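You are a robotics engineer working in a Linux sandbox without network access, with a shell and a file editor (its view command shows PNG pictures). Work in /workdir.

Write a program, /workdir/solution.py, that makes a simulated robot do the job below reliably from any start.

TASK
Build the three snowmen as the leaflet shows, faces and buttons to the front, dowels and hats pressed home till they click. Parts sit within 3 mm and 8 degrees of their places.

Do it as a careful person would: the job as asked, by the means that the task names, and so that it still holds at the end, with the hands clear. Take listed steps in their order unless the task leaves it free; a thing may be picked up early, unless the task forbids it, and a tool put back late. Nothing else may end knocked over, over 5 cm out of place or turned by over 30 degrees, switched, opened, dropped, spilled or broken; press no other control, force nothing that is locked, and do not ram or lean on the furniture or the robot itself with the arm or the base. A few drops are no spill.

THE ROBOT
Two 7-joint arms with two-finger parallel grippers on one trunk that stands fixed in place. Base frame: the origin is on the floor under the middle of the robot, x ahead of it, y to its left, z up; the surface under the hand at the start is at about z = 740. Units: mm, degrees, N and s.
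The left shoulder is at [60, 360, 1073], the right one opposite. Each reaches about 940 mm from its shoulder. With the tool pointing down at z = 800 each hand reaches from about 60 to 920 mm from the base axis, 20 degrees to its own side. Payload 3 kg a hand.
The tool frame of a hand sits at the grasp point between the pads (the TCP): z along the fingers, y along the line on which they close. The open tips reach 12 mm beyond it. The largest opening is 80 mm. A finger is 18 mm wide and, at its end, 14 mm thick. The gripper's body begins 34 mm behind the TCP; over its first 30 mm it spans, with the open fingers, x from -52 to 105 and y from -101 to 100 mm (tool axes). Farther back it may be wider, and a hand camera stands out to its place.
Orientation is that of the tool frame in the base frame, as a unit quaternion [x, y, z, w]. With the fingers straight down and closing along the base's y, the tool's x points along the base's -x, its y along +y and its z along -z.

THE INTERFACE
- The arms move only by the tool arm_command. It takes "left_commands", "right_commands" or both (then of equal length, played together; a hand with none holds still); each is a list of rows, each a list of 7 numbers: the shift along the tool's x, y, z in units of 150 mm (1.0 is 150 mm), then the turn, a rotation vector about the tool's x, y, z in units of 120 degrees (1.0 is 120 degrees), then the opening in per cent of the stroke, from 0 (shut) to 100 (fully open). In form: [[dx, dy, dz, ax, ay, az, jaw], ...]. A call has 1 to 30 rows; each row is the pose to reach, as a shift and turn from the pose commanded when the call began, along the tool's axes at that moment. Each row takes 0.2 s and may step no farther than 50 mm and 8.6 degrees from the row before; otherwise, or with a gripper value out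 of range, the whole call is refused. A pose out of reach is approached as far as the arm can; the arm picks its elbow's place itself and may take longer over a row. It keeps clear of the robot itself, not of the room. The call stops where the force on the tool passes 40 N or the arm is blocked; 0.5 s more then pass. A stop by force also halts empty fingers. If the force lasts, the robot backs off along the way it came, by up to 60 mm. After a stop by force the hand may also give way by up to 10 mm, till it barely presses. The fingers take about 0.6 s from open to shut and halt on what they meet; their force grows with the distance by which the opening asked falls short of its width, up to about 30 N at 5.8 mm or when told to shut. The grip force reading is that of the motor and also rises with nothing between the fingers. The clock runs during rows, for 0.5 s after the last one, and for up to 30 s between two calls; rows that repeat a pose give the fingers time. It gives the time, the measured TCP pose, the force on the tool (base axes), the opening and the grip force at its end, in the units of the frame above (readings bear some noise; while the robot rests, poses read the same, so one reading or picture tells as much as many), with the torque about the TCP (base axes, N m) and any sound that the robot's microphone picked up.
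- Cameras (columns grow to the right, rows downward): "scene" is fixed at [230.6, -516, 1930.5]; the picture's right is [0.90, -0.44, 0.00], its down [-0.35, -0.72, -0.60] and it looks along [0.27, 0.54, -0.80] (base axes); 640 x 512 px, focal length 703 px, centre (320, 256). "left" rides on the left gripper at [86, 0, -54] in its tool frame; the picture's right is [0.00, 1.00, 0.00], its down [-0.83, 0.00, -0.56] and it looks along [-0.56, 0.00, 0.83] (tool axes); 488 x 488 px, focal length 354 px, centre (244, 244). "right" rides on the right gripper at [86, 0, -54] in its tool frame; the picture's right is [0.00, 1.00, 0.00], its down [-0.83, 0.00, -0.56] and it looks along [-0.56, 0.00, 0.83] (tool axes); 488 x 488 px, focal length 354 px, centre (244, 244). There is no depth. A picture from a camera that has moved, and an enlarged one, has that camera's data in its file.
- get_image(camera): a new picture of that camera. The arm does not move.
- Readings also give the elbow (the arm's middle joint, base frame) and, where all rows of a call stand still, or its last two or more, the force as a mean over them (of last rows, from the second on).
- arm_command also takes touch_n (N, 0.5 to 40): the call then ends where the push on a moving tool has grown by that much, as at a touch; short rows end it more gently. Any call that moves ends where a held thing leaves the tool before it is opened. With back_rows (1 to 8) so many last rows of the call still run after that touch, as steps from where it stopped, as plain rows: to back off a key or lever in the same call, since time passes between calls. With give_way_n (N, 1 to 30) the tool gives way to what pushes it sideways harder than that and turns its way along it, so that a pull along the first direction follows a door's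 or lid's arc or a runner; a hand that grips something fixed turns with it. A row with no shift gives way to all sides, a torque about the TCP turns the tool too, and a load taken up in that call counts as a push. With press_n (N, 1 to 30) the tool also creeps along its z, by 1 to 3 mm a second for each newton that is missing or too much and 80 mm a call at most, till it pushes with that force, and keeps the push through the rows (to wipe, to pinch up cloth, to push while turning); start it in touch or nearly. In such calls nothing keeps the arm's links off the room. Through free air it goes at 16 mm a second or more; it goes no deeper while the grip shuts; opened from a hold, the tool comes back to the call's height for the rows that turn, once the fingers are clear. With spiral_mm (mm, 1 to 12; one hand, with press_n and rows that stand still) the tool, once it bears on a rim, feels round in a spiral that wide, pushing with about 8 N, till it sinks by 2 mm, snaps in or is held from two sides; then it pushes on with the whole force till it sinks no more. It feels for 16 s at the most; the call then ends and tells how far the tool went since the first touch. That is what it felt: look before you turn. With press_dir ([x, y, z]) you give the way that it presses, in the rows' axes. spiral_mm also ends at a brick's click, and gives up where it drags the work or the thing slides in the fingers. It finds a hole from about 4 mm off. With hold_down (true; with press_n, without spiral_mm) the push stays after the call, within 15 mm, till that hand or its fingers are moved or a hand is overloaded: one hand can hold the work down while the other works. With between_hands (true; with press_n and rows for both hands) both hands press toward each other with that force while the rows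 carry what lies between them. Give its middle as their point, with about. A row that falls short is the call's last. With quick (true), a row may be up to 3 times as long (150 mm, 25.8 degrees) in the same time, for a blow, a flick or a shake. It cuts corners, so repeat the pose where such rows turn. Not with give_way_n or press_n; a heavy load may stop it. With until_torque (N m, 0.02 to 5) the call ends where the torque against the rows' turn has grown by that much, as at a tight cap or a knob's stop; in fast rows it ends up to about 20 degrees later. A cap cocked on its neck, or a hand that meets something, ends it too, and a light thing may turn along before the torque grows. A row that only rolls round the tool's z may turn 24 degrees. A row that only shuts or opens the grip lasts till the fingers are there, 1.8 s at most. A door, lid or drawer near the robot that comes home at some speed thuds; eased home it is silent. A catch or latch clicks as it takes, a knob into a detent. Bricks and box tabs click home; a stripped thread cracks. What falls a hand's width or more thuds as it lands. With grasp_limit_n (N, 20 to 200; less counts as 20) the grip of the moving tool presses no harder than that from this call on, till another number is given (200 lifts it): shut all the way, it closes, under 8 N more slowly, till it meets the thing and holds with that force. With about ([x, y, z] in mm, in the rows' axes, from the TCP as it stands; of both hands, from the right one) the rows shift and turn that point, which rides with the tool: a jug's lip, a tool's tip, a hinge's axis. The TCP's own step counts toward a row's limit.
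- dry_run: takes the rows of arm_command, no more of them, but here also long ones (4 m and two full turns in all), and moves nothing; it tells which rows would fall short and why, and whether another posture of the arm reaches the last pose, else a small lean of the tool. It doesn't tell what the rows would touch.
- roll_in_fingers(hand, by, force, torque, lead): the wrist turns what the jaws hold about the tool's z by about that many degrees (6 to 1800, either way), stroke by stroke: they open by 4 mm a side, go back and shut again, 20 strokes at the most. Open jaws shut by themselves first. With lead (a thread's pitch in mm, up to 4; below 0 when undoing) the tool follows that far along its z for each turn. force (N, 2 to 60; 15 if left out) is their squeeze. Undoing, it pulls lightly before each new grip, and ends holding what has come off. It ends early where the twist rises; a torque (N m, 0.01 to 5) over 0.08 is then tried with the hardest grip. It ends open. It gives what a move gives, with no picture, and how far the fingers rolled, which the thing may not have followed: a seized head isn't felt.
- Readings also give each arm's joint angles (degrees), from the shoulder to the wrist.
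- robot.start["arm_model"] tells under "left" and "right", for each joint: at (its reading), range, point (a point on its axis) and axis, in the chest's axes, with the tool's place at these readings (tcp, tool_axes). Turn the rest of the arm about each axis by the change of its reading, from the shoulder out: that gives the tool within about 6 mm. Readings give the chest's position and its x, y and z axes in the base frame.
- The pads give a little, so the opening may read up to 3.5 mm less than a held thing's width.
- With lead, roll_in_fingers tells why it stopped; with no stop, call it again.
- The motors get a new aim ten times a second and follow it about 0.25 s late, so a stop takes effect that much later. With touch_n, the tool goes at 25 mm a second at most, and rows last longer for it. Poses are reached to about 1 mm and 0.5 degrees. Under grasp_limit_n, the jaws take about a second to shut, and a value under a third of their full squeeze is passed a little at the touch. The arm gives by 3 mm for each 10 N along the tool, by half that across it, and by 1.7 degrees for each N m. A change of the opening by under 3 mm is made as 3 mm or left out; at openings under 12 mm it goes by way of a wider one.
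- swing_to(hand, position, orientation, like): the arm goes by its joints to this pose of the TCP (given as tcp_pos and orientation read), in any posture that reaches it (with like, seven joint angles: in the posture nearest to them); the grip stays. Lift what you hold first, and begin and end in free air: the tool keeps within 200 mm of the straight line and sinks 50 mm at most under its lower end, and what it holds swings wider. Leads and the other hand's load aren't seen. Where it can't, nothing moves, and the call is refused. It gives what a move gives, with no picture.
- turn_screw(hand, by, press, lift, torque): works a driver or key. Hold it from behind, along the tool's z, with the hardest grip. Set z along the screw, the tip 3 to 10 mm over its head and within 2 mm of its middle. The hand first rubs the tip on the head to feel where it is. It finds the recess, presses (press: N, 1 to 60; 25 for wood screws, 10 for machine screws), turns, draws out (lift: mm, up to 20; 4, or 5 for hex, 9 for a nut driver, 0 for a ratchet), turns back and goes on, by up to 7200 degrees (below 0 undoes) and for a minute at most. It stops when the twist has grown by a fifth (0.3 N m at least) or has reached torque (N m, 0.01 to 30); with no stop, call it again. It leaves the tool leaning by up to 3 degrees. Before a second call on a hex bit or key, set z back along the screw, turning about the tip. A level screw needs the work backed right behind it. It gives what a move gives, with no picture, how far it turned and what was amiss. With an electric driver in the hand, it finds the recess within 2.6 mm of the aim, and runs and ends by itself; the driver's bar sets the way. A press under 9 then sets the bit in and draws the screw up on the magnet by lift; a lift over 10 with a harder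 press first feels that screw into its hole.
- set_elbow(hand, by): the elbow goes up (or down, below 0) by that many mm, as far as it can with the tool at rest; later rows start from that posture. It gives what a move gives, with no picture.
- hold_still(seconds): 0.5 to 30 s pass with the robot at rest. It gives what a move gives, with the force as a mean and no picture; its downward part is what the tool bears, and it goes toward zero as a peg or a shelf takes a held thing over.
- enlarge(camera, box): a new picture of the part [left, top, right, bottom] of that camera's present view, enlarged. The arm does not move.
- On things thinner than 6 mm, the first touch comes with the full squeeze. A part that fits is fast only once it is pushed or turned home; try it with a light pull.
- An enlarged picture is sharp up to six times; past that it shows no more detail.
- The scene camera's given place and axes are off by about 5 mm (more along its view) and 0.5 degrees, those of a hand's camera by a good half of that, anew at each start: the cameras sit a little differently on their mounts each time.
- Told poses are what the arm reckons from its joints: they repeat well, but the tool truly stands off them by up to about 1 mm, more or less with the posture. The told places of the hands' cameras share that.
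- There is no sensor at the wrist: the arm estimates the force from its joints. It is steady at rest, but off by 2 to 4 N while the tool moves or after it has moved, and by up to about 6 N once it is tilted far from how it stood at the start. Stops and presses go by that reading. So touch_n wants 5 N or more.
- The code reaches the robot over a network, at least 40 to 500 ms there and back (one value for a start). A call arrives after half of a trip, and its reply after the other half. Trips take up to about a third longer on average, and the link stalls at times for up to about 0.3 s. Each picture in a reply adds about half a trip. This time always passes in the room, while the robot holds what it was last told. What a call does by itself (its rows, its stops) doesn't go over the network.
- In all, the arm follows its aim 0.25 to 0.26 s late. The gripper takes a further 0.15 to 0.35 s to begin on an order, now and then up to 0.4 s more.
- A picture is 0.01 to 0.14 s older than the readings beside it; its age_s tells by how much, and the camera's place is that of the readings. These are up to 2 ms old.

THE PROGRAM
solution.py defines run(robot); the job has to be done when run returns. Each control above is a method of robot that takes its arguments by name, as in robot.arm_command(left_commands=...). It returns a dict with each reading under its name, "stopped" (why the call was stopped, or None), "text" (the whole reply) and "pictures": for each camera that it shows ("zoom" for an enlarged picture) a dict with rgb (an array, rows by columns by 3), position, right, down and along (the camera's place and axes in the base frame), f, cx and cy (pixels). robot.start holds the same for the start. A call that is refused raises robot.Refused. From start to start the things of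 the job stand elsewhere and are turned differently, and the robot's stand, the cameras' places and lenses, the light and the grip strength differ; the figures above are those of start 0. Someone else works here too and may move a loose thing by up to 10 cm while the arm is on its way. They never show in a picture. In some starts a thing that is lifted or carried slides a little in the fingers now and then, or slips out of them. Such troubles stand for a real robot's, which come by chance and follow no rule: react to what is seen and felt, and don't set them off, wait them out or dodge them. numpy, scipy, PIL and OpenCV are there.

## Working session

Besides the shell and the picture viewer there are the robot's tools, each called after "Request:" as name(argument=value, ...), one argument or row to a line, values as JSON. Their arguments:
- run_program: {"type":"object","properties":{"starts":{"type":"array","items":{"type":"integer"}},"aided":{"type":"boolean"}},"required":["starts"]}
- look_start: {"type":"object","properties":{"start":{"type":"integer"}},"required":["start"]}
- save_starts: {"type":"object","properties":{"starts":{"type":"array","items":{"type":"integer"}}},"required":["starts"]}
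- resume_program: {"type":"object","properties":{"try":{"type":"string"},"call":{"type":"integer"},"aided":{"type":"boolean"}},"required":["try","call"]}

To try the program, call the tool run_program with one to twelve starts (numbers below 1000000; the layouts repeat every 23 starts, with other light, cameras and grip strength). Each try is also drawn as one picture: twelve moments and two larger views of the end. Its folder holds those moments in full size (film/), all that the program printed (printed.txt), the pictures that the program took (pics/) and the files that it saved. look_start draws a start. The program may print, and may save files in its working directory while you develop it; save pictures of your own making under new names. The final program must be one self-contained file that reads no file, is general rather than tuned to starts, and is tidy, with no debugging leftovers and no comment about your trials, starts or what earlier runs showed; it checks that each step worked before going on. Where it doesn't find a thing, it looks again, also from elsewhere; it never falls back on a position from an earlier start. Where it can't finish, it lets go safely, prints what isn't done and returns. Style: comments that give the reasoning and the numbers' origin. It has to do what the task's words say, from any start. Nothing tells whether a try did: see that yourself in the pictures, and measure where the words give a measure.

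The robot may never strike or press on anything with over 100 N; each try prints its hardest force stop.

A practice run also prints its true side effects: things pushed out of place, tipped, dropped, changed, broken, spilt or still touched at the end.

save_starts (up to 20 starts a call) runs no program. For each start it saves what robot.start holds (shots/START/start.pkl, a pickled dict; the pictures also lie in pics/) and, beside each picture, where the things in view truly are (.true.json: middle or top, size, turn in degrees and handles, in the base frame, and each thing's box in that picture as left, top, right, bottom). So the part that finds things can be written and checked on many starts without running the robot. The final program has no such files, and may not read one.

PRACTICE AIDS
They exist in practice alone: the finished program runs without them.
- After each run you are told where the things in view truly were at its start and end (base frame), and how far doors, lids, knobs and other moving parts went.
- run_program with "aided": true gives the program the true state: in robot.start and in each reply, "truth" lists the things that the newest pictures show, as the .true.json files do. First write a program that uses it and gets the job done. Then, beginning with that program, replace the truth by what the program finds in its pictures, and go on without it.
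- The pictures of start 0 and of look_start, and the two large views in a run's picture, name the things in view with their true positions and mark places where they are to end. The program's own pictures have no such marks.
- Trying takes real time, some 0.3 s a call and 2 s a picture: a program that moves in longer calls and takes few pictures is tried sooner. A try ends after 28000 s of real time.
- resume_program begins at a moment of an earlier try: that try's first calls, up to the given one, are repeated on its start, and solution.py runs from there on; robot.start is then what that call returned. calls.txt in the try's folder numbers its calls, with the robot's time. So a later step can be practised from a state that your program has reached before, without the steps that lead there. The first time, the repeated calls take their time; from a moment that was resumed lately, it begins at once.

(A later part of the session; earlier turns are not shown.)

Request:
run_program(
  starts=[101,102,103,104,105,106,107,108,109,110,111,112],
  aided=false,
)

```text
start 101: the program ran to its end; ended at 1213 s after 750 calls; force stops 0; side effects: none; picture: runs/028_start101/film.png
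truly, at the start (base frame, mm): red buttoned ball middle [700.0, 443.0, 774.0], turned -138.0 degrees; red buttoned belly middle [495.0, 131.0, 760.0], turned -137.0 degrees; red scarf ring middle [795.0, 126.0, 760.0], turned -90.0 degrees; red cheeked head middle [688.0, 345.0, 765.0], turned 175.0 degrees; green buttoned ball middle [545.0, 224.0, 770.0], turned 46.0 degrees; green buttoned belly middle [830.0, 539.0, 766.0], turned 50.0 degrees; green scarf ring middle [795.0, 56.0, 760.0], turned -90.0 degrees; green cheeked head middle [792.0, 612.0, 754.0], turned -127.0 degrees; blue buttoned ball middle [781.0, 343.0, 767.0], turned 54.0 degrees; blue buttoned belly middle [783.0, 407.0, 764.0], turned 85.0 degrees; blue scarf ring middle [795.0, 196.0, 760.0], turned -90.0 degrees; blue cheeked head middle [563.0, 494.0, 761.0], turned -53.0 degrees; red tipped dowel middle [795.0, -194.0, 830.0], turned -90.0 degrees; red banded hat middle [645.0, -220.0, 762.0], turned 42.0 degrees; green tipped dowel middle [795.0, -254.0, 822.0], turned -90.0 degrees; green banded hat middle [645.0, -84.0, 761.0], turned -90.0 degrees
truly, at the end (base frame, mm): red buttoned ball middle [650.0, 211.0, 794.0], turned -90.0 degrees; red buttoned belly middle [650.0, 211.0, 839.0], turned -90.0 degrees; red scarf ring middle [650.0, 211.0, 863.0], turned -120.0 degrees; red cheeked head middle [645.0, 211.0, 883.0], turned -90.0 degrees; green buttoned ball middle [650.0, 121.0, 790.0], turned -90.0 degrees; green buttoned belly middle [650.0, 121.0, 828.0], turned -90.0 degrees; green scarf ring middle [650.0, 121.0, 850.0], turned -119.0 degrees; green cheeked head middle [645.0, 121.0, 868.0], turned -89.0 degrees; blue buttoned ball middle [650.0, 38.0, 787.0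], turned -90.0 degrees; blue buttoned belly middle [650.0, 38.0, 819.0], turned -88.0 degrees; blue scarf ring middle [650.0, 37.0, 837.0], turned -91.0 degrees; blue cheeked head middle [644.0, 37.0, 854.0], turned -92.0 degrees; red banded hat middle [650.0, 210.0, 913.0], turned 95.0 degrees; green banded hat middle [650.0, 120.0, 894.0], turned -57.0 degrees; blue tipped dowel middle [649.0, 37.0, 815.0], turned -75.0 degrees; blue banded hat middle [648.0, 37.0, 876.0], turned -85.0 degrees
The red hat: the snowman leans
The green head: it sits 0.0 mm high and 180 degrees turned
The green hat: the snowman leans
The blue head: it sits 0.0 mm high and 180 degrees turned
The blue head: it sits 0.0 mm high and 180 degrees turned
All three snowmen are built.

start 102: the program ran to its end; ended at 987 s after 612 calls; force stops 0; side effects: none; picture: runs/028_start102/film.png
truly, at the start (base frame, mm): red buttoned ball middle [717.0, 504.0, 774.0], turned -3.0 degrees; red buttoned belly middle [550.0, 362.0, 769.0], turned 102.0 degrees; red scarf ring middle [795.0, 176.0, 760.0], turned -90.0 degrees; red cheeked head middle [829.0, 648.0, 756.0], turned 72.0 degrees; green buttoned ball middle [546.0, 231.0, 770.0], turned -9.0 degrees; green buttoned belly middle [810.0, 525.0, 766.0], turned 38.0 degrees; green scarf ring middle [795.0, 106.0, 760.0], turned -90.0 degrees; green cheeked head middle [735.0, 393.0, 763.0], turned 20.0 degrees; blue buttoned ball middle [800.0, 386.0, 767.0], turned -136.0 degrees; blue buttoned belly middle [675.0, 647.0, 755.0], turned 5.0 degrees; blue scarf ring middle [795.0, 246.0, 760.0], turned -90.0 degrees; blue cheeked head middle [658.0, 361.0, 761.0], turned 170.0 degrees; red tipped dowel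 middle [795.0, -144.0, 830.0], turned -90.0 degrees; red banded hat middle [665.0, -184.0, 762.0], turned -90.0 degrees; green tipped dowel middle [795.0, -204.0, 822.0], turned -90.0 degrees; green banded hat middle [645.0, -56.0, 761.0], turned 151.0 degrees
truly, at the end (base frame, mm): red buttoned ball middle [651.0, 261.0, 794.0], turned -89.0 degrees; red buttoned belly middle [650.0, 261.0, 839.0], turned -90.0 degrees; red scarf ring middle [651.0, 261.0, 863.0], turned -57.0 degrees; red cheeked head middle [645.0, 260.0, 883.0], turned -91.0 degrees; green buttoned ball middle [651.0, 171.0, 790.0], turned -89.0 degrees; green buttoned belly middle [651.0, 171.0, 828.0], turned -89.0 degrees; green scarf ring middle [651.0, 171.0, 850.0], turned -48.0 degrees; green cheeked head middle [645.0, 171.0, 868.0], turned -90.0 degrees; blue buttoned ball middle [651.0, 88.0, 787.0], turned -89.0 degrees; blue buttoned belly middle [651.0, 87.0, 819.0], turned -90.0 degrees; blue scarf ring middle [651.0, 87.0, 837.0], turned -117.0 degrees; blue cheeked head middle [646.0, 87.0, 854.0], turned -90.0 degrees; red banded hat middle [651.0, 260.0, 913.0], turned -109.0 degrees; green banded hat middle [650.0, 170.0, 894.0], turned -171.0 degrees; blue banded hat middle [651.0, 86.0, 877.0], turned -73.0 degrees; stock room door middle [685.0, -618.0, 999.0], turned to 92.0 degrees (shut 0.0, open 100.0)
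truly, parts that move: stock room door turns from 0 (shut) to 100 (open) degrees: 92 at the start, 92 to 92 on the way, 92 at the end
The red belly: it has slipped out
The blue hat: the snowman leans
All three snowmen are built.

start 103: the program ran to its end; ended at 1139 s after 669 calls; force stops 0; side effects: none; picture: runs/028_start103/film.png
truly, at the start (base frame, mm): red buttoned ball middle [610.0, 592.0, 765.0], turned 171.0 degrees; red buttoned belly middle [587.0, 398.0, 769.0], turned 98.0 degrees; red scarf ring middle [745.0, 126.0, 760.0], turned -90.0 degrees; red cheeked head middle [746.0, 417.0, 765.0], turned -50.0 degrees; green buttoned ball middle [499.0, 318.0, 770.0], turned 86.0 degrees; green buttoned belly middle [678.0, 319.0, 766.0], turned -40.0 degrees; green scarf ring middle [745.0, 56.0, 760.0], turned -90.0 degrees; green cheeked head middle [661.0, 418.0, 763.0], turned 9.0 degrees; blue buttoned ball middle [797.0, 335.0, 767.0], turned 29.0 degrees; blue buttoned belly middle [709.0, 627.0, 756.0], turned 53.0 degrees; blue scarf ring middle [745.0, 196.0, 760.0], turned -90.0 degrees; blue cheeked head middle [541.0, 508.0, 761.0], turned 5.0 degrees; red tipped dowel middle [745.0, -194.0, 830.0], turned -90.0 degrees; red banded hat middle [615.0, -234.0, 762.0], turned -90.0 degrees; green tipped dowel middle [745.0, -254.0, 822.0], turned -90.0 degrees; green banded hat middle [581.0, -90.0, 761.0], turned 115.0 degrees
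truly, at the end (base frame, mm): red buttoned ball middle [600.0, 211.0, 794.0], turned -90.0 degrees; red buttoned belly middle [600.0, 211.0, 839.0], turned -90.0 degrees; red scarf ring middle [600.0, 211.0, 863.0], turned -121.0 degrees; red cheeked head middle [595.0, 211.0, 883.0], turned -90.0 degrees; green buttoned ball middle [600.0, 121.0, 790.0], turned -90.0 degrees; green buttoned belly middle [600.0, 121.0, 828.0], turned -89.0 degrees; green scarf ring middle [600.0, 121.0, 850.0], turned -64.0 degrees; green cheeked head middle [595.0, 121.0, 868.0], turned -89.0 degrees; blue buttoned ball middle [600.0, 38.0, 787.0], turned -90.0 degrees; blue buttoned belly middle [600.0, 38.0, 819.0], turned -90.0 degrees; blue scarf ring middle [600.0, 38.0, 837.0], turned -101.0 degrees; blue cheeked head middle [594.0, 38.0, 854.0], turned -91.0 degrees; red banded hat middle [600.0, 211.0, 913.0], turned -11.0 degrees; green banded hat middle [600.0, 122.0, 894.0], turned 162.0 degrees; blue banded hat middle [599.0, 38.0, 877.0], turned -84.0 degrees; stock room door lever middle [347.0, -658.0, 1021.0], turned to -0.0 degrees (shut 0.0, open 40.0)
truly, parts that move: stock room door lever turns from 0 (shut) to 40 (open) degrees: -0 at the start, -0 to -0 on the way, -0 at the end
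The red hat: the snowman leans
The blue hat: the snowman leans
All three snowmen are built.

start 104: the program ran to its end; ended at 1054 s after 701 calls; force stops 0; side effects: none; picture: runs/028_start104/film.png
truly, at the start (base frame, mm): red buttoned ball middle [699.0, 557.0, 774.0], turned 63.0 degrees; red buttoned belly middle [551.0, 261.0, 769.0], turned -95.0 degrees; red scarf ring middle [795.0, 126.0, 760.0], turned -90.0 degrees; red cheeked head middle [804.0, 630.0, 755.0], turned 71.0 degrees; green buttoned ball middle [613.0, 466.0, 770.0], turned -50.0 degrees; green buttoned belly middle [799.0, 486.0, 766.0], turned -98.0 degrees; green scarf ring middle [795.0, 56.0, 760.0], turned -90.0 degrees; green cheeked head middle [846.0, 299.0, 763.0], turned 127.0 degrees; blue buttoned ball middle [783.0, 275.0, 767.0], turned 7.0 degrees; blue buttoned belly middle [686.0, 435.0, 764.0], turned -5.0 degrees; blue scarf ring middle [795.0, 196.0, 760.0], turned -90.0 degrees; blue cheeked head middle [573.0, 328.0, 761.0], turned -52.0 degrees; red tipped dowel middle [795.0, -194.0, 830.0], turned -90.0 degrees; red banded hat middle [665.0, -234.0, 762.0], turned -90.0 degrees; green tipped dowel middle [795.0, -254.0, 822.0], turned -90.0 degrees; green banded hat middle [645.0, -84.0, 761.0], turned -90.0 degrees
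truly, at the end (base frame, mm): red buttoned ball middle [651.0, 211.0, 794.0], turned -89.0 degrees; red buttoned belly middle [651.0, 211.0, 839.0], turned -90.0 degrees; red scarf ring middle [651.0, 211.0, 863.0], turned -120.0 degrees; red cheeked head middle [645.0, 211.0, 883.0], turned -89.0 degrees; green buttoned ball middle [651.0, 121.0, 790.0], turned -89.0 degrees; green buttoned belly middle [651.0, 121.0, 828.0], turned -91.0 degrees; green scarf ring middle [651.0, 121.0, 850.0], turned -56.0 degrees; green cheeked head middle [645.0, 121.0, 868.0], turned -90.0 degrees; blue buttoned ball middle [651.0, 38.0, 787.0], turned -89.0 degrees; blue buttoned belly middle [651.0, 38.0, 819.0], turned -90.0 degrees; blue scarf ring middle [650.0, 38.0, 837.0], turned -114.0 degrees; blue cheeked head middle [645.0, 39.0, 854.0], turned -91.0 degrees; red banded hat middle [650.0, 212.0, 913.0], turned -33.0 degrees; green banded hat middle [650.0, 121.0, 894.0], turned -53.0 degrees; blue banded hat middle [650.0, 39.0, 877.0], turned -78.0 degrees; stock room door middle [685.0, -668.0, 999.0], turned to 92.0 degrees (shut 0.0, open 100.0)
truly, parts that move: stock room door turns from 0 (shut) to 100 (open) degrees: 92 at the start, 92 to 92 on the way, 92 at the end
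The red hat: the snowman leans
The blue hat: the snowman leans
All three snowmen are built.

start 105: the program ran to its end; ended at 1119 s after 617 calls; force stops 0; side effects: none; picture: runs/028_start105/film.png
truly, at the start (base frame, mm): red buttoned ball middle [710.0, 557.0, 774.0], turned -26.0 degrees; red buttoned belly middle [398.0, 323.0, 760.0], turned -125.0 degrees; red scarf ring middle [795.0, 126.0, 760.0], turned -90.0 degrees; red cheeked head middle [796.0, 417.0, 765.0], turned -50.0 degrees; green buttoned ball middle [559.0, 198.0, 770.0], turned -109.0 degrees; green buttoned belly middle [804.0, 544.0, 766.0], turned -82.0 degrees; green scarf ring middle [795.0, 56.0, 760.0], turned -90.0 degrees; green cheeked head middle [881.0, 334.0, 753.0], turned 81.0 degrees; blue buttoned ball middle [765.0, 332.0, 767.0], turned 33.0 degrees; blue buttoned belly middle [661.0, 417.0, 764.0], turned 153.0 degrees; blue scarf ring middle [795.0, 196.0, 760.0], turned -90.0 degrees; blue cheeked head middle [567.0, 494.0, 761.0], turned -25.0 degrees; red tipped dowel middle [795.0, -194.0, 830.0], turned -90.0 degrees; red banded hat middle [652.0, -232.0, 762.0], turned -36.0 degrees; green tipped dowel middle [795.0, -254.0, 822.0], turned -90.0 degrees; green banded hat middle [645.0, -84.0, 761.0], turned -90.0 degrees
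truly, at the end (base frame, mm): red buttoned ball middle [650.0, 211.0, 794.0], turned -90.0 degrees; red buttoned belly middle [649.0, 211.0, 839.0], turned -90.0 degrees; red scarf ring middle [649.0, 211.0, 863.0], turned -118.0 degrees; red cheeked head middle [644.0, 211.0, 883.0], turned -91.0 degrees; green buttoned ball middle [650.0, 120.0, 790.0], turned -90.0 degrees; green buttoned belly middle [650.0, 121.0, 828.0], turned -90.0 degrees; green scarf ring middle [650.0, 121.0, 850.0], turned -106.0 degrees; green cheeked head middle [644.0, 122.0, 868.0], turned -92.0 degrees; blue buttoned ball middle [650.0, 38.0, 787.0], turned -90.0 degrees; blue buttoned belly middle [650.0, 38.0, 819.0], turned -90.0 degrees; blue cheeked head middle [645.0, 38.0, 854.0], turned -90.0 degrees; red banded hat middle [650.0, 210.0, 913.0], turned 27.0 degrees; green tipped dowel middle [649.0, 121.0, 823.0], turned -61.0 degrees; green banded hat middle [649.0, 121.0, 894.0], turned -54.0 degrees; blue banded hat middle [651.0, 38.0, 876.0], turned -53.0 degrees; stock room door middle [685.0, -668.0, 999.0], turned to 92.0 degrees (shut 0.0, open 100.0)
truly, parts that move: stock room door turns from 0 (shut) to 100 (open) degrees: 92 at the start, 92 to 92 on the way, 92 at the end
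The blue ball: it sits 0.0 mm high and 10 degrees turned
The red hat: the snowman leans
All three snowmen are built.

start 106: the program ran to its end; ended at 1113 s after 693 calls; force stops 0; side effects: none; picture: runs/028_start106/film.png
truly, at the start (base frame, mm): red buttoned ball middle [703.0, 584.0, 774.0], turned 132.0 degrees; red buttoned belly middle [475.0, 183.0, 760.0], turned -111.0 degrees; red scarf ring middle [795.0, 176.0, 760.0], turned -90.0 degrees; red cheeked head middle [770.0, 446.0, 765.0], turned 18.0 degrees; green buttoned ball middle [536.0, 359.0, 770.0], turned -47.0 degrees; green buttoned belly middle [822.0, 575.0, 766.0], turned 50.0 degrees; green scarf ring middle [795.0, 106.0, 760.0], turned -90.0 degrees; green cheeked head middle [702.0, 364.0, 763.0], turned 139.0 degrees; blue buttoned ball middle [781.0, 340.0, 767.0], turned 150.0 degrees; blue buttoned belly middle [875.0, 391.0, 756.0], turned 145.0 degrees; blue scarf ring middle [795.0, 246.0, 760.0], turned -90.0 degrees; blue cheeked head middle [623.0, 388.0, 761.0], turned 60.0 degrees; red tipped dowel middle [795.0, -144.0, 830.0], turned -90.0 degrees; red banded hat middle [665.0, -184.0, 762.0], turned -90.0 degrees; green tipped dowel middle [795.0, -204.0, 822.0], turned -90.0 degrees; green banded hat middle [655.0, -40.0, 761.0], turned 101.0 degrees
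truly, at the end (base frame, mm): red buttoned ball middle [651.0, 260.0, 794.0], turned -89.0 degrees; green buttoned ball middle [651.0, 170.0, 790.0], turned -89.0 degrees; green buttoned belly middle [651.0, 170.0, 828.0], turned -91.0 degrees; green scarf ring middle [651.0, 170.0, 850.0], turned -60.0 degrees; green cheeked head middle [646.0, 171.0, 868.0], turned -92.0 degrees; blue buttoned ball middle [651.0, 87.0, 787.0], turned -91.0 degrees; blue buttoned belly middle [652.0, 87.0, 819.0], turned -91.0 degrees; blue scarf ring middle [652.0, 87.0, 837.0], turned -121.0 degrees; blue cheeked head middle [646.0, 88.0, 854.0], turned -90.0 degrees; green banded hat middle [651.0, 170.0, 894.0], turned 146.0 degrees; blue banded hat middle [651.0, 87.0, 877.0], turned -101.0 degrees; stock room door middle [685.0, -618.0, 999.0], turned to 92.0 degrees (shut 0.0, open 100.0); guest towel middle [804.0, -386.0, 756.0], its own corners [[679.0, -314.0, 741.0], [681.0, -485.0, 741.0], [722.0, -500.0, 741.0], [711.0, -296.0, 741.0]], 30% lying open
truly, parts that move: stock room door turns from 0 (shut) to 100 (open) degrees: 92 at the start, 92 to 92 on the way, 92 at the end
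The green belly: it sits 0.0 mm high and 7 degrees turned
The red hat: the snowman leans
The green hat: the snowman leans
The blue hat: the snowman leans
All three snowmen are built.

start 107: the program ran to its end; ended at 962 s after 673 calls; force stops 0; side effects: none; picture: runs/028_start107/film.png
truly, at the start (base frame, mm): red buttoned ball middle [660.0, 506.0, 774.0], turned -52.0 degrees; red buttoned belly middle [553.0, 418.0, 769.0], turned -21.0 degrees; red scarf ring middle [745.0, 126.0, 760.0], turned -90.0 degrees; red cheeked head middle [705.0, 591.0, 756.0], turned -23.0 degrees; green buttoned ball middle [405.0, 497.0, 761.0], turned 48.0 degrees; green buttoned belly middle [611.0, 602.0, 757.0], turned 116.0 degrees; green scarf ring middle [745.0, 56.0, 760.0], turned -90.0 degrees; green cheeked head middle [743.0, 494.0, 763.0], turned 39.0 degrees; blue buttoned ball middle [711.0, 412.0, 767.0], turned 60.0 degrees; blue buttoned belly middle [828.0, 290.0, 756.0], turned 156.0 degrees; blue scarf ring middle [745.0, 196.0, 760.0], turned -90.0 degrees; blue cheeked head middle [572.0, 526.0, 761.0], turned -117.0 degrees; red tipped dowel middle [745.0, -194.0, 830.0], turned -90.0 degrees; red banded hat middle [601.0, -241.0, 762.0], turned 22.0 degrees; green tipped dowel middle [745.0, -254.0, 822.0], turned -90.0 degrees; green banded hat middle [595.0, -84.0, 761.0], turned -90.0 degrees
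truly, at the end (base frame, mm): red buttoned ball middle [601.0, 212.0, 794.0], turned -91.0 degrees; red buttoned belly middle [601.0, 211.0, 839.0], turned -90.0 degrees; red scarf ring middle [601.0, 211.0, 863.0], turned -131.0 degrees; red cheeked head middle [595.0, 211.0, 883.0], turned -91.0 degrees; green buttoned ball middle [236.0, 469.0, 180.0], turned 171.0 degrees; green buttoned belly middle [440.0, 483.0, 757.0], turned 107.0 degrees; green scarf ring middle [745.0, 56.0, 760.0], turned -90.0 degrees; green cheeked head middle [743.0, 494.0, 763.0], turned 39.0 degrees; blue buttoned ball middle [599.0, 38.0, 787.0], turned -91.0 degrees; blue buttoned belly middle [600.0, 39.0, 819.0], turned -91.0 degrees; blue scarf ring middle [600.0, 39.0, 837.0], turned -111.0 degrees; blue cheeked head middle [594.0, 38.0, 854.0], turned -90.0 degrees; red banded hat middle [600.0, 211.0, 913.0], turned 102.0 degrees; green tipped dowel middle [600.0, 121.0, 823.0], turned -64.0 degrees; green banded hat middle [595.0, -84.0, 761.0], turned -90.0 degrees; blue tipped dowel middle [600.0, 38.0, 815.0], turned -93.0 degrees
truly, parts that move: stock room door turns from 0 (shut) to 100 (open) degrees: 92 at the start, 92 to 92 on the way, 92 at the end
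The green ball is not to be found.
The green ball is not to be found.
Not done: green ball, green belly, green scarf, green head, green hat

start 108: the program ran to its end; ended at 1142 s after 621 calls; force stops 0; side effects: none; picture: runs/028_start108/film.png
truly, at the start (base frame, mm): red buttoned ball middle [695.0, 561.0, 774.0], turned 125.0 degrees; red buttoned belly middle [458.0, 384.0, 760.0], turned 20.0 degrees; red scarf ring middle [795.0, 176.0, 760.0], turned -90.0 degrees; red cheeked head middle [803.0, 579.0, 765.0], turned 142.0 degrees; green buttoned ball middle [546.0, 491.0, 770.0], turned -11.0 degrees; green buttoned belly middle [810.0, 321.0, 766.0], turned 177.0 degrees; green scarf ring middle [795.0, 106.0, 760.0], turned -90.0 degrees; green cheeked head middle [758.0, 462.0, 763.0], turned 75.0 degrees; blue buttoned ball middle [768.0, 375.0, 767.0], turned 180.0 degrees; blue buttoned belly middle [683.0, 467.0, 764.0], turned -32.0 degrees; blue scarf ring middle [795.0, 246.0, 760.0], turned -90.0 degrees; blue cheeked head middle [575.0, 308.0, 761.0], turned 33.0 degrees; red tipped dowel middle [795.0, -144.0, 830.0], turned -90.0 degrees; red banded hat middle [665.0, -184.0, 762.0], turned -90.0 degrees; green tipped dowel middle [795.0, -204.0, 822.0], turned -90.0 degrees; green banded hat middle [645.0, -34.0, 761.0], turned -90.0 degrees
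truly, at the end (base frame, mm): red buttoned ball middle [651.0, 260.0, 794.0], turned -90.0 degrees; red buttoned belly middle [651.0, 261.0, 839.0], turned -91.0 degrees; red scarf ring middle [651.0, 260.0, 863.0], turned -114.0 degrees; red cheeked head middle [645.0, 260.0, 883.0], turned -89.0 degrees; green buttoned ball middle [651.0, 170.0, 790.0], turned -90.0 degrees; green buttoned belly middle [651.0, 170.0, 828.0], turned -90.0 degrees; green scarf ring middle [651.0, 170.0, 850.0], turned -56.0 degrees; green cheeked head middle [646.0, 170.0, 868.0], turned -89.0 degrees; blue buttoned ball middle [651.0, 87.0, 787.0], turned -89.0 degrees; blue buttoned belly middle [651.0, 87.0, 819.0], turned -89.0 degrees; blue scarf ring middle [651.0, 87.0, 837.0], turned -87.0 degrees; blue cheeked head middle [645.0, 87.0, 854.0], turned -89.0 degrees; red banded hat middle [650.0, 260.0, 913.0], turned -4.0 degrees; green banded hat middle [650.0, 170.0, 894.0], turned -61.0 degrees; blue banded hat middle [650.0, 87.0, 877.0], turned -112.0 degrees; stock room door middle [685.0, -618.0, 999.0], turned to 92.0 degrees (shut 0.0, open 100.0)
truly, parts that move: stock room door turns from 0 (shut) to 100 (open) degrees: 92 at the start, 92 to 92 on the way, 92 at the end
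The green hat: the snowman leans
The blue hat: the snowman leans
All three snowmen are built.

start 109: the program ran to its end; ended at 1074 s after 646 calls; force stops 0; side effects: none; picture: runs/028_start109/film.png
truly, at the start (base frame, mm): red buttoned ball middle [734.0, 612.0, 767.0], turned 3.0 degrees; red buttoned belly middle [619.0, 415.0, 769.0], turned 179.0 degrees; red scarf ring middle [795.0, 126.0, 760.0], turned -90.0 degrees; red cheeked head middle [789.0, 421.0, 765.0], turned 123.0 degrees; green buttoned ball middle [497.0, 235.0, 761.0], turned 56.0 degrees; green buttoned belly middle [836.0, 517.0, 766.0], turned -91.0 degrees; green scarf ring middle [795.0, 56.0, 760.0], turned -90.0 degrees; green cheeked head middle [697.0, 496.0, 763.0], turned 88.0 degrees; blue buttoned ball middle [781.0, 295.0, 767.0], turned 132.0 degrees; blue buttoned belly middle [672.0, 314.0, 764.0], turned 164.0 degrees; blue scarf ring middle [795.0, 196.0, 760.0], turned -90.0 degrees; blue cheeked head middle [593.0, 335.0, 761.0], turned 18.0 degrees; red tipped dowel middle [795.0, -194.0, 830.0], turned -90.0 degrees; red banded hat middle [665.0, -234.0, 762.0], turned -90.0 degrees; green tipped dowel middle [795.0, -254.0, 822.0], turned -90.0 degrees; green banded hat middle [645.0, -84.0, 761.0], turned -90.0 degrees
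truly, at the end (base frame, mm): red buttoned ball middle [650.0, 212.0, 794.0], turned -90.0 degrees; red buttoned belly middle [651.0, 212.0, 839.0], turned -90.0 degrees; red scarf ring middle [650.0, 212.0, 863.0], turned -120.0 degrees; red cheeked head middle [645.0, 212.0, 883.0], turned -90.0 degrees; green buttoned ball middle [650.0, 122.0, 790.0], turned -90.0 degrees; green buttoned belly middle [650.0, 122.0, 828.0], turned -90.0 degrees; green scarf ring middle [650.0, 122.0, 850.0], turned -68.0 degrees; green cheeked head middle [644.0, 122.0, 868.0], turned -91.0 degrees; blue buttoned ball middle [650.0, 38.0, 787.0], turned -92.0 degrees; blue buttoned belly middle [651.0, 39.0, 819.0], turned -90.0 degrees; blue scarf ring middle [651.0, 39.0, 837.0], turned -91.0 degrees; blue cheeked head middle [645.0, 39.0, 854.0], turned -90.0 degrees; red banded hat middle [650.0, 212.0, 913.0], turned -36.0 degrees; green banded hat middle [649.0, 122.0, 894.0], turned -49.0 degrees; blue banded hat middle [650.0, 39.0, 877.0], turned -56.0 degrees; stock room door middle [685.0, -668.0, 999.0], turned to 92.0 degrees (shut 0.0, open 100.0)
truly, parts that move: stock room door turns from 0 (shut) to 100 (open) degrees: 92 at the start, 92 to 92 on the way, 92 at the end
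The blue hat: the snowman leans
All three snowmen are built.

start 110: the program ran to its end; ended at 1093 s after 702 calls; force stops 0; side effects: none; picture: runs/028_start110/film.png
truly, at the start (base frame, mm): red buttoned ball middle [640.0, 588.0, 774.0], turned 75.0 degrees; red buttoned belly middle [487.0, 214.0, 769.0], turned 7.0 degrees; red scarf ring middle [745.0, 176.0, 760.0], turned -90.0 degrees; red cheeked head middle [727.0, 469.0, 765.0], turned 169.0 degrees; green buttoned ball middle [588.0, 511.0, 770.0], turned 7.0 degrees; green buttoned belly middle [763.0, 575.0, 766.0], turned -4.0 degrees; green scarf ring middle [745.0, 106.0, 760.0], turned -90.0 degrees; green cheeked head middle [654.0, 353.0, 763.0], turned 50.0 degrees; blue buttoned ball middle [650.0, 442.0, 767.0], turned 74.0 degrees; blue buttoned belly middle [728.0, 650.0, 755.0], turned 102.0 degrees; blue scarf ring middle [745.0, 246.0, 760.0], turned -90.0 degrees; blue cheeked head middle [400.0, 569.0, 752.0], turned 170.0 degrees; red tipped dowel middle [745.0, -144.0, 830.0], turned -90.0 degrees; red banded hat middle [615.0, -184.0, 762.0], turned -90.0 degrees; green tipped dowel middle [745.0, -204.0, 822.0], turned -90.0 degrees; green banded hat middle [603.0, -25.0, 761.0], turned 1.0 degrees
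truly, at the end (base frame, mm): red buttoned ball middle [600.0, 261.0, 794.0], turned -89.0 degrees; red buttoned belly middle [600.0, 261.0, 839.0], turned -90.0 degrees; red scarf ring middle [600.0, 260.0, 863.0], turned -54.0 degrees; red cheeked head middle [595.0, 261.0, 883.0], turned -91.0 degrees; green buttoned ball middle [600.0, 170.0, 790.0], turned -92.0 degrees; green buttoned belly middle [599.0, 171.0, 828.0], turned -92.0 degrees; green scarf ring middle [599.0, 171.0, 850.0], turned -56.0 degrees; green cheeked head middle [594.0, 170.0, 868.0], turned -92.0 degrees; blue buttoned ball middle [600.0, 87.0, 787.0], turned -89.0 degrees; blue buttoned belly middle [599.0, 88.0, 819.0], turned -91.0 degrees; blue scarf ring middle [599.0, 88.0, 837.0], turned -100.0 degrees; blue cheeked head middle [594.0, 88.0, 854.0], turned -90.0 degrees; red banded hat middle [600.0, 260.0, 913.0], turned -95.0 degrees; green banded hat middle [599.0, 171.0, 894.0], turned 41.0 degrees; blue tipped dowel middle [599.0, 88.0, 815.0], turned -61.0 degrees; blue banded hat middle [599.0, 88.0, 877.0], turned -56.0 degrees
truly, parts that move: stock room door turns from 0 (shut) to 100 (open) degrees: 92 at the start, 92 to 92 on the way, 92 at the end
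The green belly: it sits 0.0 mm high and 9 degrees turned
The green hat: the snowman leans
All three snowmen are built.

start 111: the program ran to its end; ended at 1144 s after 701 calls; force stops 0; side effects: none; picture: runs/028_start111/film.png
truly, at the start (base frame, mm): red buttoned ball middle [767.0, 561.0, 774.0], turned -164.0 degrees; red buttoned belly middle [417.0, 548.0, 762.0], turned 74.0 degrees; red scarf ring middle [795.0, 126.0, 760.0], turned -90.0 degrees; red cheeked head middle [746.0, 268.0, 765.0], turned 92.0 degrees; green buttoned ball middle [639.0, 469.0, 770.0], turned -84.0 degrees; green buttoned belly middle [678.0, 598.0, 757.0], turned -93.0 degrees; green scarf ring middle [795.0, 56.0, 760.0], turned -90.0 degrees; green cheeked head middle [831.0, 489.0, 763.0], turned 136.0 degrees; blue buttoned ball middle [729.0, 386.0, 767.0], turned 101.0 degrees; blue buttoned belly middle [729.0, 470.0, 764.0], turned -25.0 degrees; blue scarf ring middle [795.0, 196.0, 760.0], turned -90.0 degrees; blue cheeked head middle [543.0, 428.0, 761.0], turned -43.0 degrees; red tipped dowel middle [795.0, -194.0, 830.0], turned -90.0 degrees; red banded hat middle [665.0, -234.0, 762.0], turned -90.0 degrees; green tipped dowel middle [795.0, -254.0, 822.0], turned -90.0 degrees; green banded hat middle [640.0, -94.0, 761.0], turned 99.0 degrees
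truly, at the end (base frame, mm): red buttoned ball middle [650.0, 211.0, 794.0], turned -88.0 degrees; red buttoned belly middle [650.0, 212.0, 839.0], turned -90.0 degrees; red cheeked head middle [644.0, 212.0, 883.0], turned -91.0 degrees; green buttoned ball middle [651.0, 121.0, 790.0], turned -90.0 degrees; green buttoned belly middle [650.0, 122.0, 828.0], turned -89.0 degrees; green scarf ring middle [650.0, 121.0, 850.0], turned -112.0 degrees; green cheeked head middle [644.0, 122.0, 868.0], turned -91.0 degrees; blue buttoned ball middle [651.0, 38.0, 787.0], turned -88.0 degrees; blue buttoned belly middle [650.0, 39.0, 819.0], turned -90.0 degrees; blue scarf ring middle [651.0, 38.0, 837.0], turned -121.0 degrees; blue cheeked head middle [645.0, 39.0, 854.0], turned -90.0 degrees; red banded hat middle [650.0, 212.0, 913.0], turned -35.0 degrees; green banded hat middle [650.0, 122.0, 894.0], turned 112.0 degrees; blue banded hat middle [651.0, 38.0, 876.0], turned -42.0 degrees; stock room door middle [685.0, -668.0, 999.0], turned to 92.0 degrees (shut 0.0, open 100.0)
truly, parts that move: stock room door turns from 0 (shut) to 100 (open) degrees: 92 at the start, 92 to 92 on the way, 92 at the end
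The green belly: it sits 0.0 mm high and 13 degrees turned
The green hat: it did not come up with the hand
The red hat: the snowman leans
The green hat: the snowman leans
All three snowmen are built.

start 112: the program ran to its end; ended at 1341 s after 718 calls; force stops 0; side effects: none; picture: runs/028_start112/film.png
truly, at the start (base frame, mm): red buttoned ball middle [661.0, 608.0, 774.0], turned 166.0 degrees; red buttoned belly middle [467.0, 548.0, 762.0], turned -21.0 degrees; red scarf ring middle [745.0, 176.0, 760.0], turned -90.0 degrees; red cheeked head middle [775.0, 356.0, 765.0], turned -139.0 degrees; green buttoned ball middle [510.0, 473.0, 770.0], turned 110.0 degrees; green buttoned belly middle [743.0, 605.0, 766.0], turned 104.0 degrees; green scarf ring middle [745.0, 106.0, 760.0], turned -90.0 degrees; green cheeked head middle [658.0, 440.0, 763.0], turned 68.0 degrees; blue buttoned ball middle [680.0, 317.0, 767.0], turned -102.0 degrees; blue buttoned belly middle [782.0, 428.0, 764.0], turned -17.0 degrees; blue scarf ring middle [745.0, 246.0, 760.0], turned -90.0 degrees; blue cheeked head middle [566.0, 552.0, 761.0], turned -46.0 degrees; red tipped dowel middle [745.0, -144.0, 830.0], turned -90.0 degrees; red banded hat middle [615.0, -184.0, 762.0], turned -90.0 degrees; green tipped dowel middle [745.0, -204.0, 822.0], turned -90.0 degrees; green banded hat middle [595.0, -34.0, 761.0], turned -90.0 degrees
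truly, at the end (base frame, mm): red buttoned ball middle [601.0, 261.0, 794.0], turned -90.0 degrees; red buttoned belly middle [600.0, 260.0, 839.0], turned -86.0 degrees; red scarf ring middle [600.0, 261.0, 863.0], turned -111.0 degrees; red cheeked head middle [595.0, 261.0, 883.0], turned -90.0 degrees; green buttoned ball middle [600.0, 170.0, 790.0], turned -89.0 degrees; green buttoned belly middle [600.0, 171.0, 828.0], turned -91.0 degrees; green scarf ring middle [599.0, 171.0, 850.0], turned -57.0 degrees; green cheeked head middle [594.0, 170.0, 868.0], turned -90.0 degrees; blue buttoned ball middle [599.0, 88.0, 787.0], turned -90.0 degrees; blue buttoned belly middle [600.0, 88.0, 819.0], turned -89.0 degrees; blue scarf ring middle [599.0, 88.0, 837.0], turned -95.0 degrees; blue cheeked head middle [595.0, 88.0, 854.0], turned -90.0 degrees; red banded hat middle [600.0, 261.0, 913.0], turned -96.0 degrees; green banded hat middle [600.0, 171.0, 894.0], turned -43.0 degrees; blue banded hat middle [599.0, 88.0, 877.0], turned 89.0 degrees; stock room door middle [635.0, -618.0, 999.0], turned to 92.0 degrees (shut 0.0, open 100.0)
truly, parts that move: stock room door turns from 0 (shut) to 100 (open) degrees: 92 at the start, 92 to 92 on the way, 92 at the end
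The green ball: it has slipped out
The green belly: it sits 0.0 mm high and 10 degrees turned
The green hat: the snowman leans
The blue hat: the snowman leans
All three snowmen are built.
```

View /workdir/runs/028_start107/film.png

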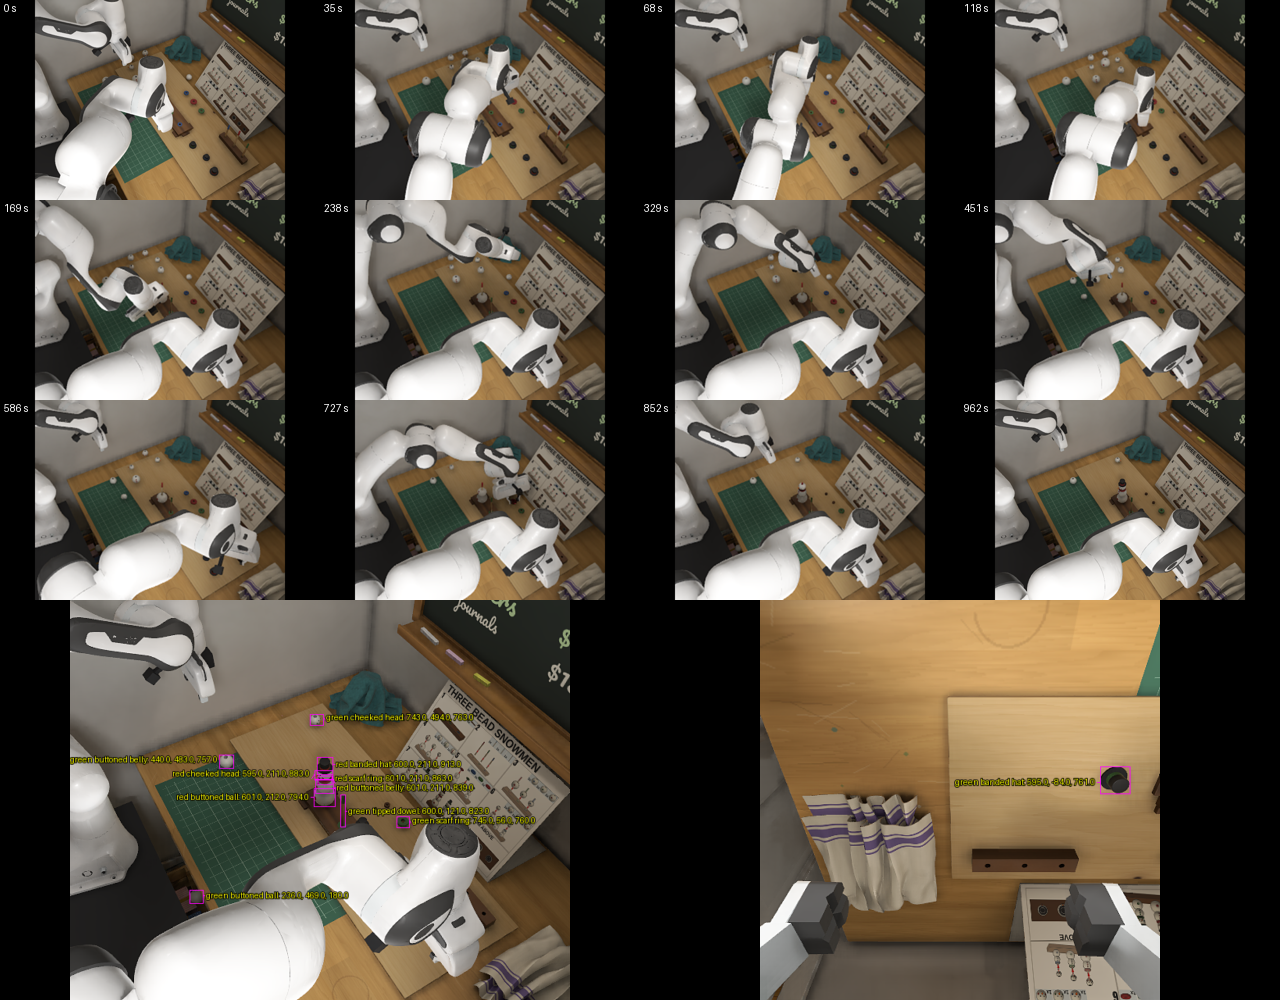

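```bash
cd /workdir; ls runs/028_start107 runs/028_start107/film; ls runs/028_start107/pics | wc -l; sed -n 1,260p runs/028_start107/calls.txt | cut -c1-150 | awk 'NR>90'
```

```text
runs/028_start107:
calls.txt
film
film.png
pics
printed.txt
solution.py

runs/028_start107/film:
00_0s.png
01_35s.png
02_68s.png
03_118s.png
04_169s.png
05_238s.png
06_329s.png
07_451s.png
08_586s.png
09_727s.png
10_852s.png
11_962s.png
328
91 122.2 s arm_command
92 124.6 s swing_to
93 126.4 s swing_to
94 127.9 s swing_to
95 129.4 s swing_to
96 129.5 s enlarge
97 132.8 s swing_to
98 134.1 s swing_to
99 135.5 s swing_to
100 136.8 s swing_to
101 137.9 s swing_to
102 138.0 s get_image
103 139.5 s arm_command
104 142.3 s arm_command
105 143.9 s arm_command
106 144.9 s arm_command
107 146.6 s swing_to
108 146.7 s get_image
109 147.7 s arm_command
110 151.0 s arm_command
111 157.1 s arm_command
112 158.1 s arm_command
113 160.4 s arm_command
114 161.9 s swing_to
115 163.1 s swing_to
116 164.8 s swing_to
117 166.3 s swing_to
118 166.3 s enlarge
119 168.0 s swing_to
120 169.2 s swing_to
121 171.0 s swing_to
122 171.1 s enlarge
123 173.7 s swing_to
124 175.3 s swing_to
125 177.0 s swing_to
126 177.1 s enlarge
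127 181.9 s swing_to
128 183.3 s swing_to
129 183.4 s get_image
130 185.0 s arm_command
131 187.8 s arm_command
132 189.4 s arm_command
133 190.4 s arm_command
134 192.6 s swing_to
135 194.1 s swing_to
136 195.7 s swing_to
137 197.3 s swing_to
138 197.3 s get_image
139 199.1 s arm_command
140 200.1 s arm_command
141 201.2 s arm_command
142 202.8 s arm_command
143 204.8 s swing_to
144 204.9 s enlarge
145 205.0 s get_image
146 207.8 s swing_to
147 209.1 s swing_to
148 210.4 s swing_to
149 211.7 s swing_to
150 212.7 s swing_to
151 212.8 s enlarge
152 214.3 s swing_to
153 215.5 s swing_to
154 215.6 s get_image
155 216.9 s swing_to
156 216.9 s get_image
157 219.0 s swing_to
158 220.7 s swing_to
159 220.8 s get_image
160 223.7 s swing_to
161 223.7 s get_image
162 225.9 s swing_to
163 225.9 s get_image
164 228.4 s swing_to
165 229.8 s swing_to
166 229.9 s get_image
167 231.7 s swing_to
168 233.1 s swing_to
169 233.1 s get_image
170 235.6 s swing_to
171 235.6 s get_image
172 238.5 s swing_to
173 239.4 s swing_to
174 239.5 s get_image
175 242.2 s swing_to
176 242.2 s get_image
177 244.6 s swing_to
178 246.0 s swing_to
179 248.1 s swing_to
180 249.9 s swing_to
181 249.9 s get_image
182 252.0 s swing_to
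183 252.1 s get_image
184 253.8 s swing_to
185 255.3 s swing_to
186 255.4 s get_image
187 257.4 s swing_to
188 258.9 s swing_to
189 258.9 s get_image
190 260.3 s swing_to
191 261.4 s swing_to
192 264.1 s swing_to
193 265.2 s swing_to
194 265.3 s enlarge
195 268.5 s swing_to
196 270.1 s swing_to
197 271.7 s swing_to
198 273.3 s swing_to
199 274.6 s swing_to
200 274.6 s enlarge
201 276.9 s swing_to
202 278.6 s swing_to
203 279.7 s swing_to
204 279.8 s enlarge
205 281.6 s swing_to
206 282.8 s swing_to
207 284.9 s swing_to
208 286.9 s swing_to
209 288.2 s swing_to
210 288.4 s enlarge
211 290.5 s swing_to
212 292.2 s swing_to
213 293.7 s swing_to
214 295.2 s swing_to
215 295.2 s enlarge
216 297.1 s swing_to
217 298.6 s swing_to
218 298.6 s enlarge
219 300.3 s swing_to
220 301.7 s swing_to
221 303.2 s swing_to
222 304.7 s swing_to
223 304.8 s enlarge
224 306.6 s swing_to
225 306.6 s enlarge
226 308.0 s swing_to
227 309.7 s swing_to
228 310.9 s swing_to
229 312.3 s swing_to
230 312.4 s enlarge
231 314.4 s swing_to
232 314.5 s enlarge
233 316.6 s swing_to
234 318.2 s swing_to
235 318.2 s enlarge
236 320.4 s swing_to
237 322.1 s swing_to
238 323.7 s swing_to
239 325.4 s swing_to
240 326.5 s swing_to
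241 326.5 s enlarge
242 328.6 s swing_to
243 328.6 s enlarge
244 330.8 s swing_to
245 330.8 s enlarge
246 332.5 s swing_to
247 333.7 s swing_to
248 335.9 s swing_to
249 335.9 s enlarge
250 338.9 s swing_to
251 340.5 s swing_to
252 342.0 s swing_to
253 342.1 s enlarge
254 346.4 s swing_to
255 348.6 s swing_to
256 348.6 s get_image
257 350.2 s arm_command
258 352.9 s arm_command
259 354.6 s arm_command
260 355.5 s arm_command
```

```bash
cd /workdir && ls runs/028_start107/pics | grep png | sed -n 20,50p | tr '\n' ' '; cat tmp/grid.py; cat tmp/pv.py
```

```text
071_right.png 079_right.png 082_zoom.png 093_right.png 100_right.png 102_zoom.png 117_zoom.png 124_left.png 131_left.png 143_zoom.png 148_zoom.png 152_zoom.png 156_left.png 166_left.png 173_zoom.png 174_left.png 180_zoom.png 184_left.png 186_left.png 189_left.png 191_left.png 194_left.png 197_left.png 200_left.png 202_left.png 206_left.png 208_left.png 213_right.png 216_right.png 219_right.png 222_right.png import sys
from PIL import Image
out=sys.argv[1]; n=int(sys.argv[2]); fs=sys.argv[3:]
ims=[Image.open(f).convert('RGB') for f in fs]
w=max(i.width for i in ims);h=max(i.height for i in ims)
G=Image.new('RGB',(w*n,h*((len(ims)+n-1)//n)))
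for k,i in enumerate(ims): G.paste(i,((k%n)*w,(k//n)*h))
G.save(out)
# pv.py run:call[:crop x,y,half] ... -> montage of raw pictures
exec(open('/workdir/tmp/lib.py').read())
ims=[];runs={}
for a in sys.argv[2:]:
    w=a.split(':');r=runs.setdefault(w[0],None) or Run(w[0]);runs[w[0]]=r;i=int(w[1])
    while r.L[i-1][0] not in('get_image','enlarge'): i-=1
    im=pic(r.d,r.L,i)['rgb']
    if len(w)>2: x,y,h=map(int,w[2].split(','));im=im[max(y-h,0):y+h,max(x-h,0):x+h]
    im=cv2.resize(im,(400,400),interpolation=cv2.INTER_CUBIC);cv2.putText(im,f'{w[0][-4:]}:{i}',(4,14),0,.5,(255,255,0));ims.append(im)
montage(ims,int(sys.argv[1]))
```

```bash
cd /workdir && P=runs/028_start107/pics; python3 tmp/grid.py tmp/g.png 4 $P/143_zoom.png $P/148_zoom.png $P/152_zoom.png $P/156_left.png $P/166_left.png $P/173_zoom.png $P/174_left.png $P/180_zoom.png; for f in 156_left 166_left 173_zoom 174_left; do cat $P/$f.json; echo; done
```

```text
{"position": [310.7, 541.3, 812.1], "right": [0.4263, 0.9046, -0.0036], "down": [0.3101, -0.1423, 0.94], "along": [0.8499, -0.4018, -0.3412], "f": 353.6, "cx": 244.0, "cy": 244.0, "age_s": 0.053}
{"position": [537.0, 406.6, 931.1], "right": [0.2543, 0.9671, 0.0033], "down": [0.9082, -0.2377, -0.3445], "along": [-0.3325, 0.0906, -0.9388], "f": 353.6, "cx": 244.0, "cy": 244.0, "age_s": 0.033}
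{"position": [611.6, 447.2, 916.3], "right": [-0.4965, 0.868, 0.0015], "down": [0.7527, 0.4314, -0.4974], "along": [-0.4324, -0.2458, -0.8675], "f": 889.5, "cx": 246.5, "cy": 244.0, "age_s": 0.051}
{"position": [611.3, 447.2, 916.4], "right": [-0.4964, 0.8681, 0.0013], "down": [0.7527, 0.4311, -0.4976], "along": [-0.4324, -0.246, -0.8674], "f": 353.6, "cx": 244.0, "cy": 244.0, "age_s": 0.048}
```

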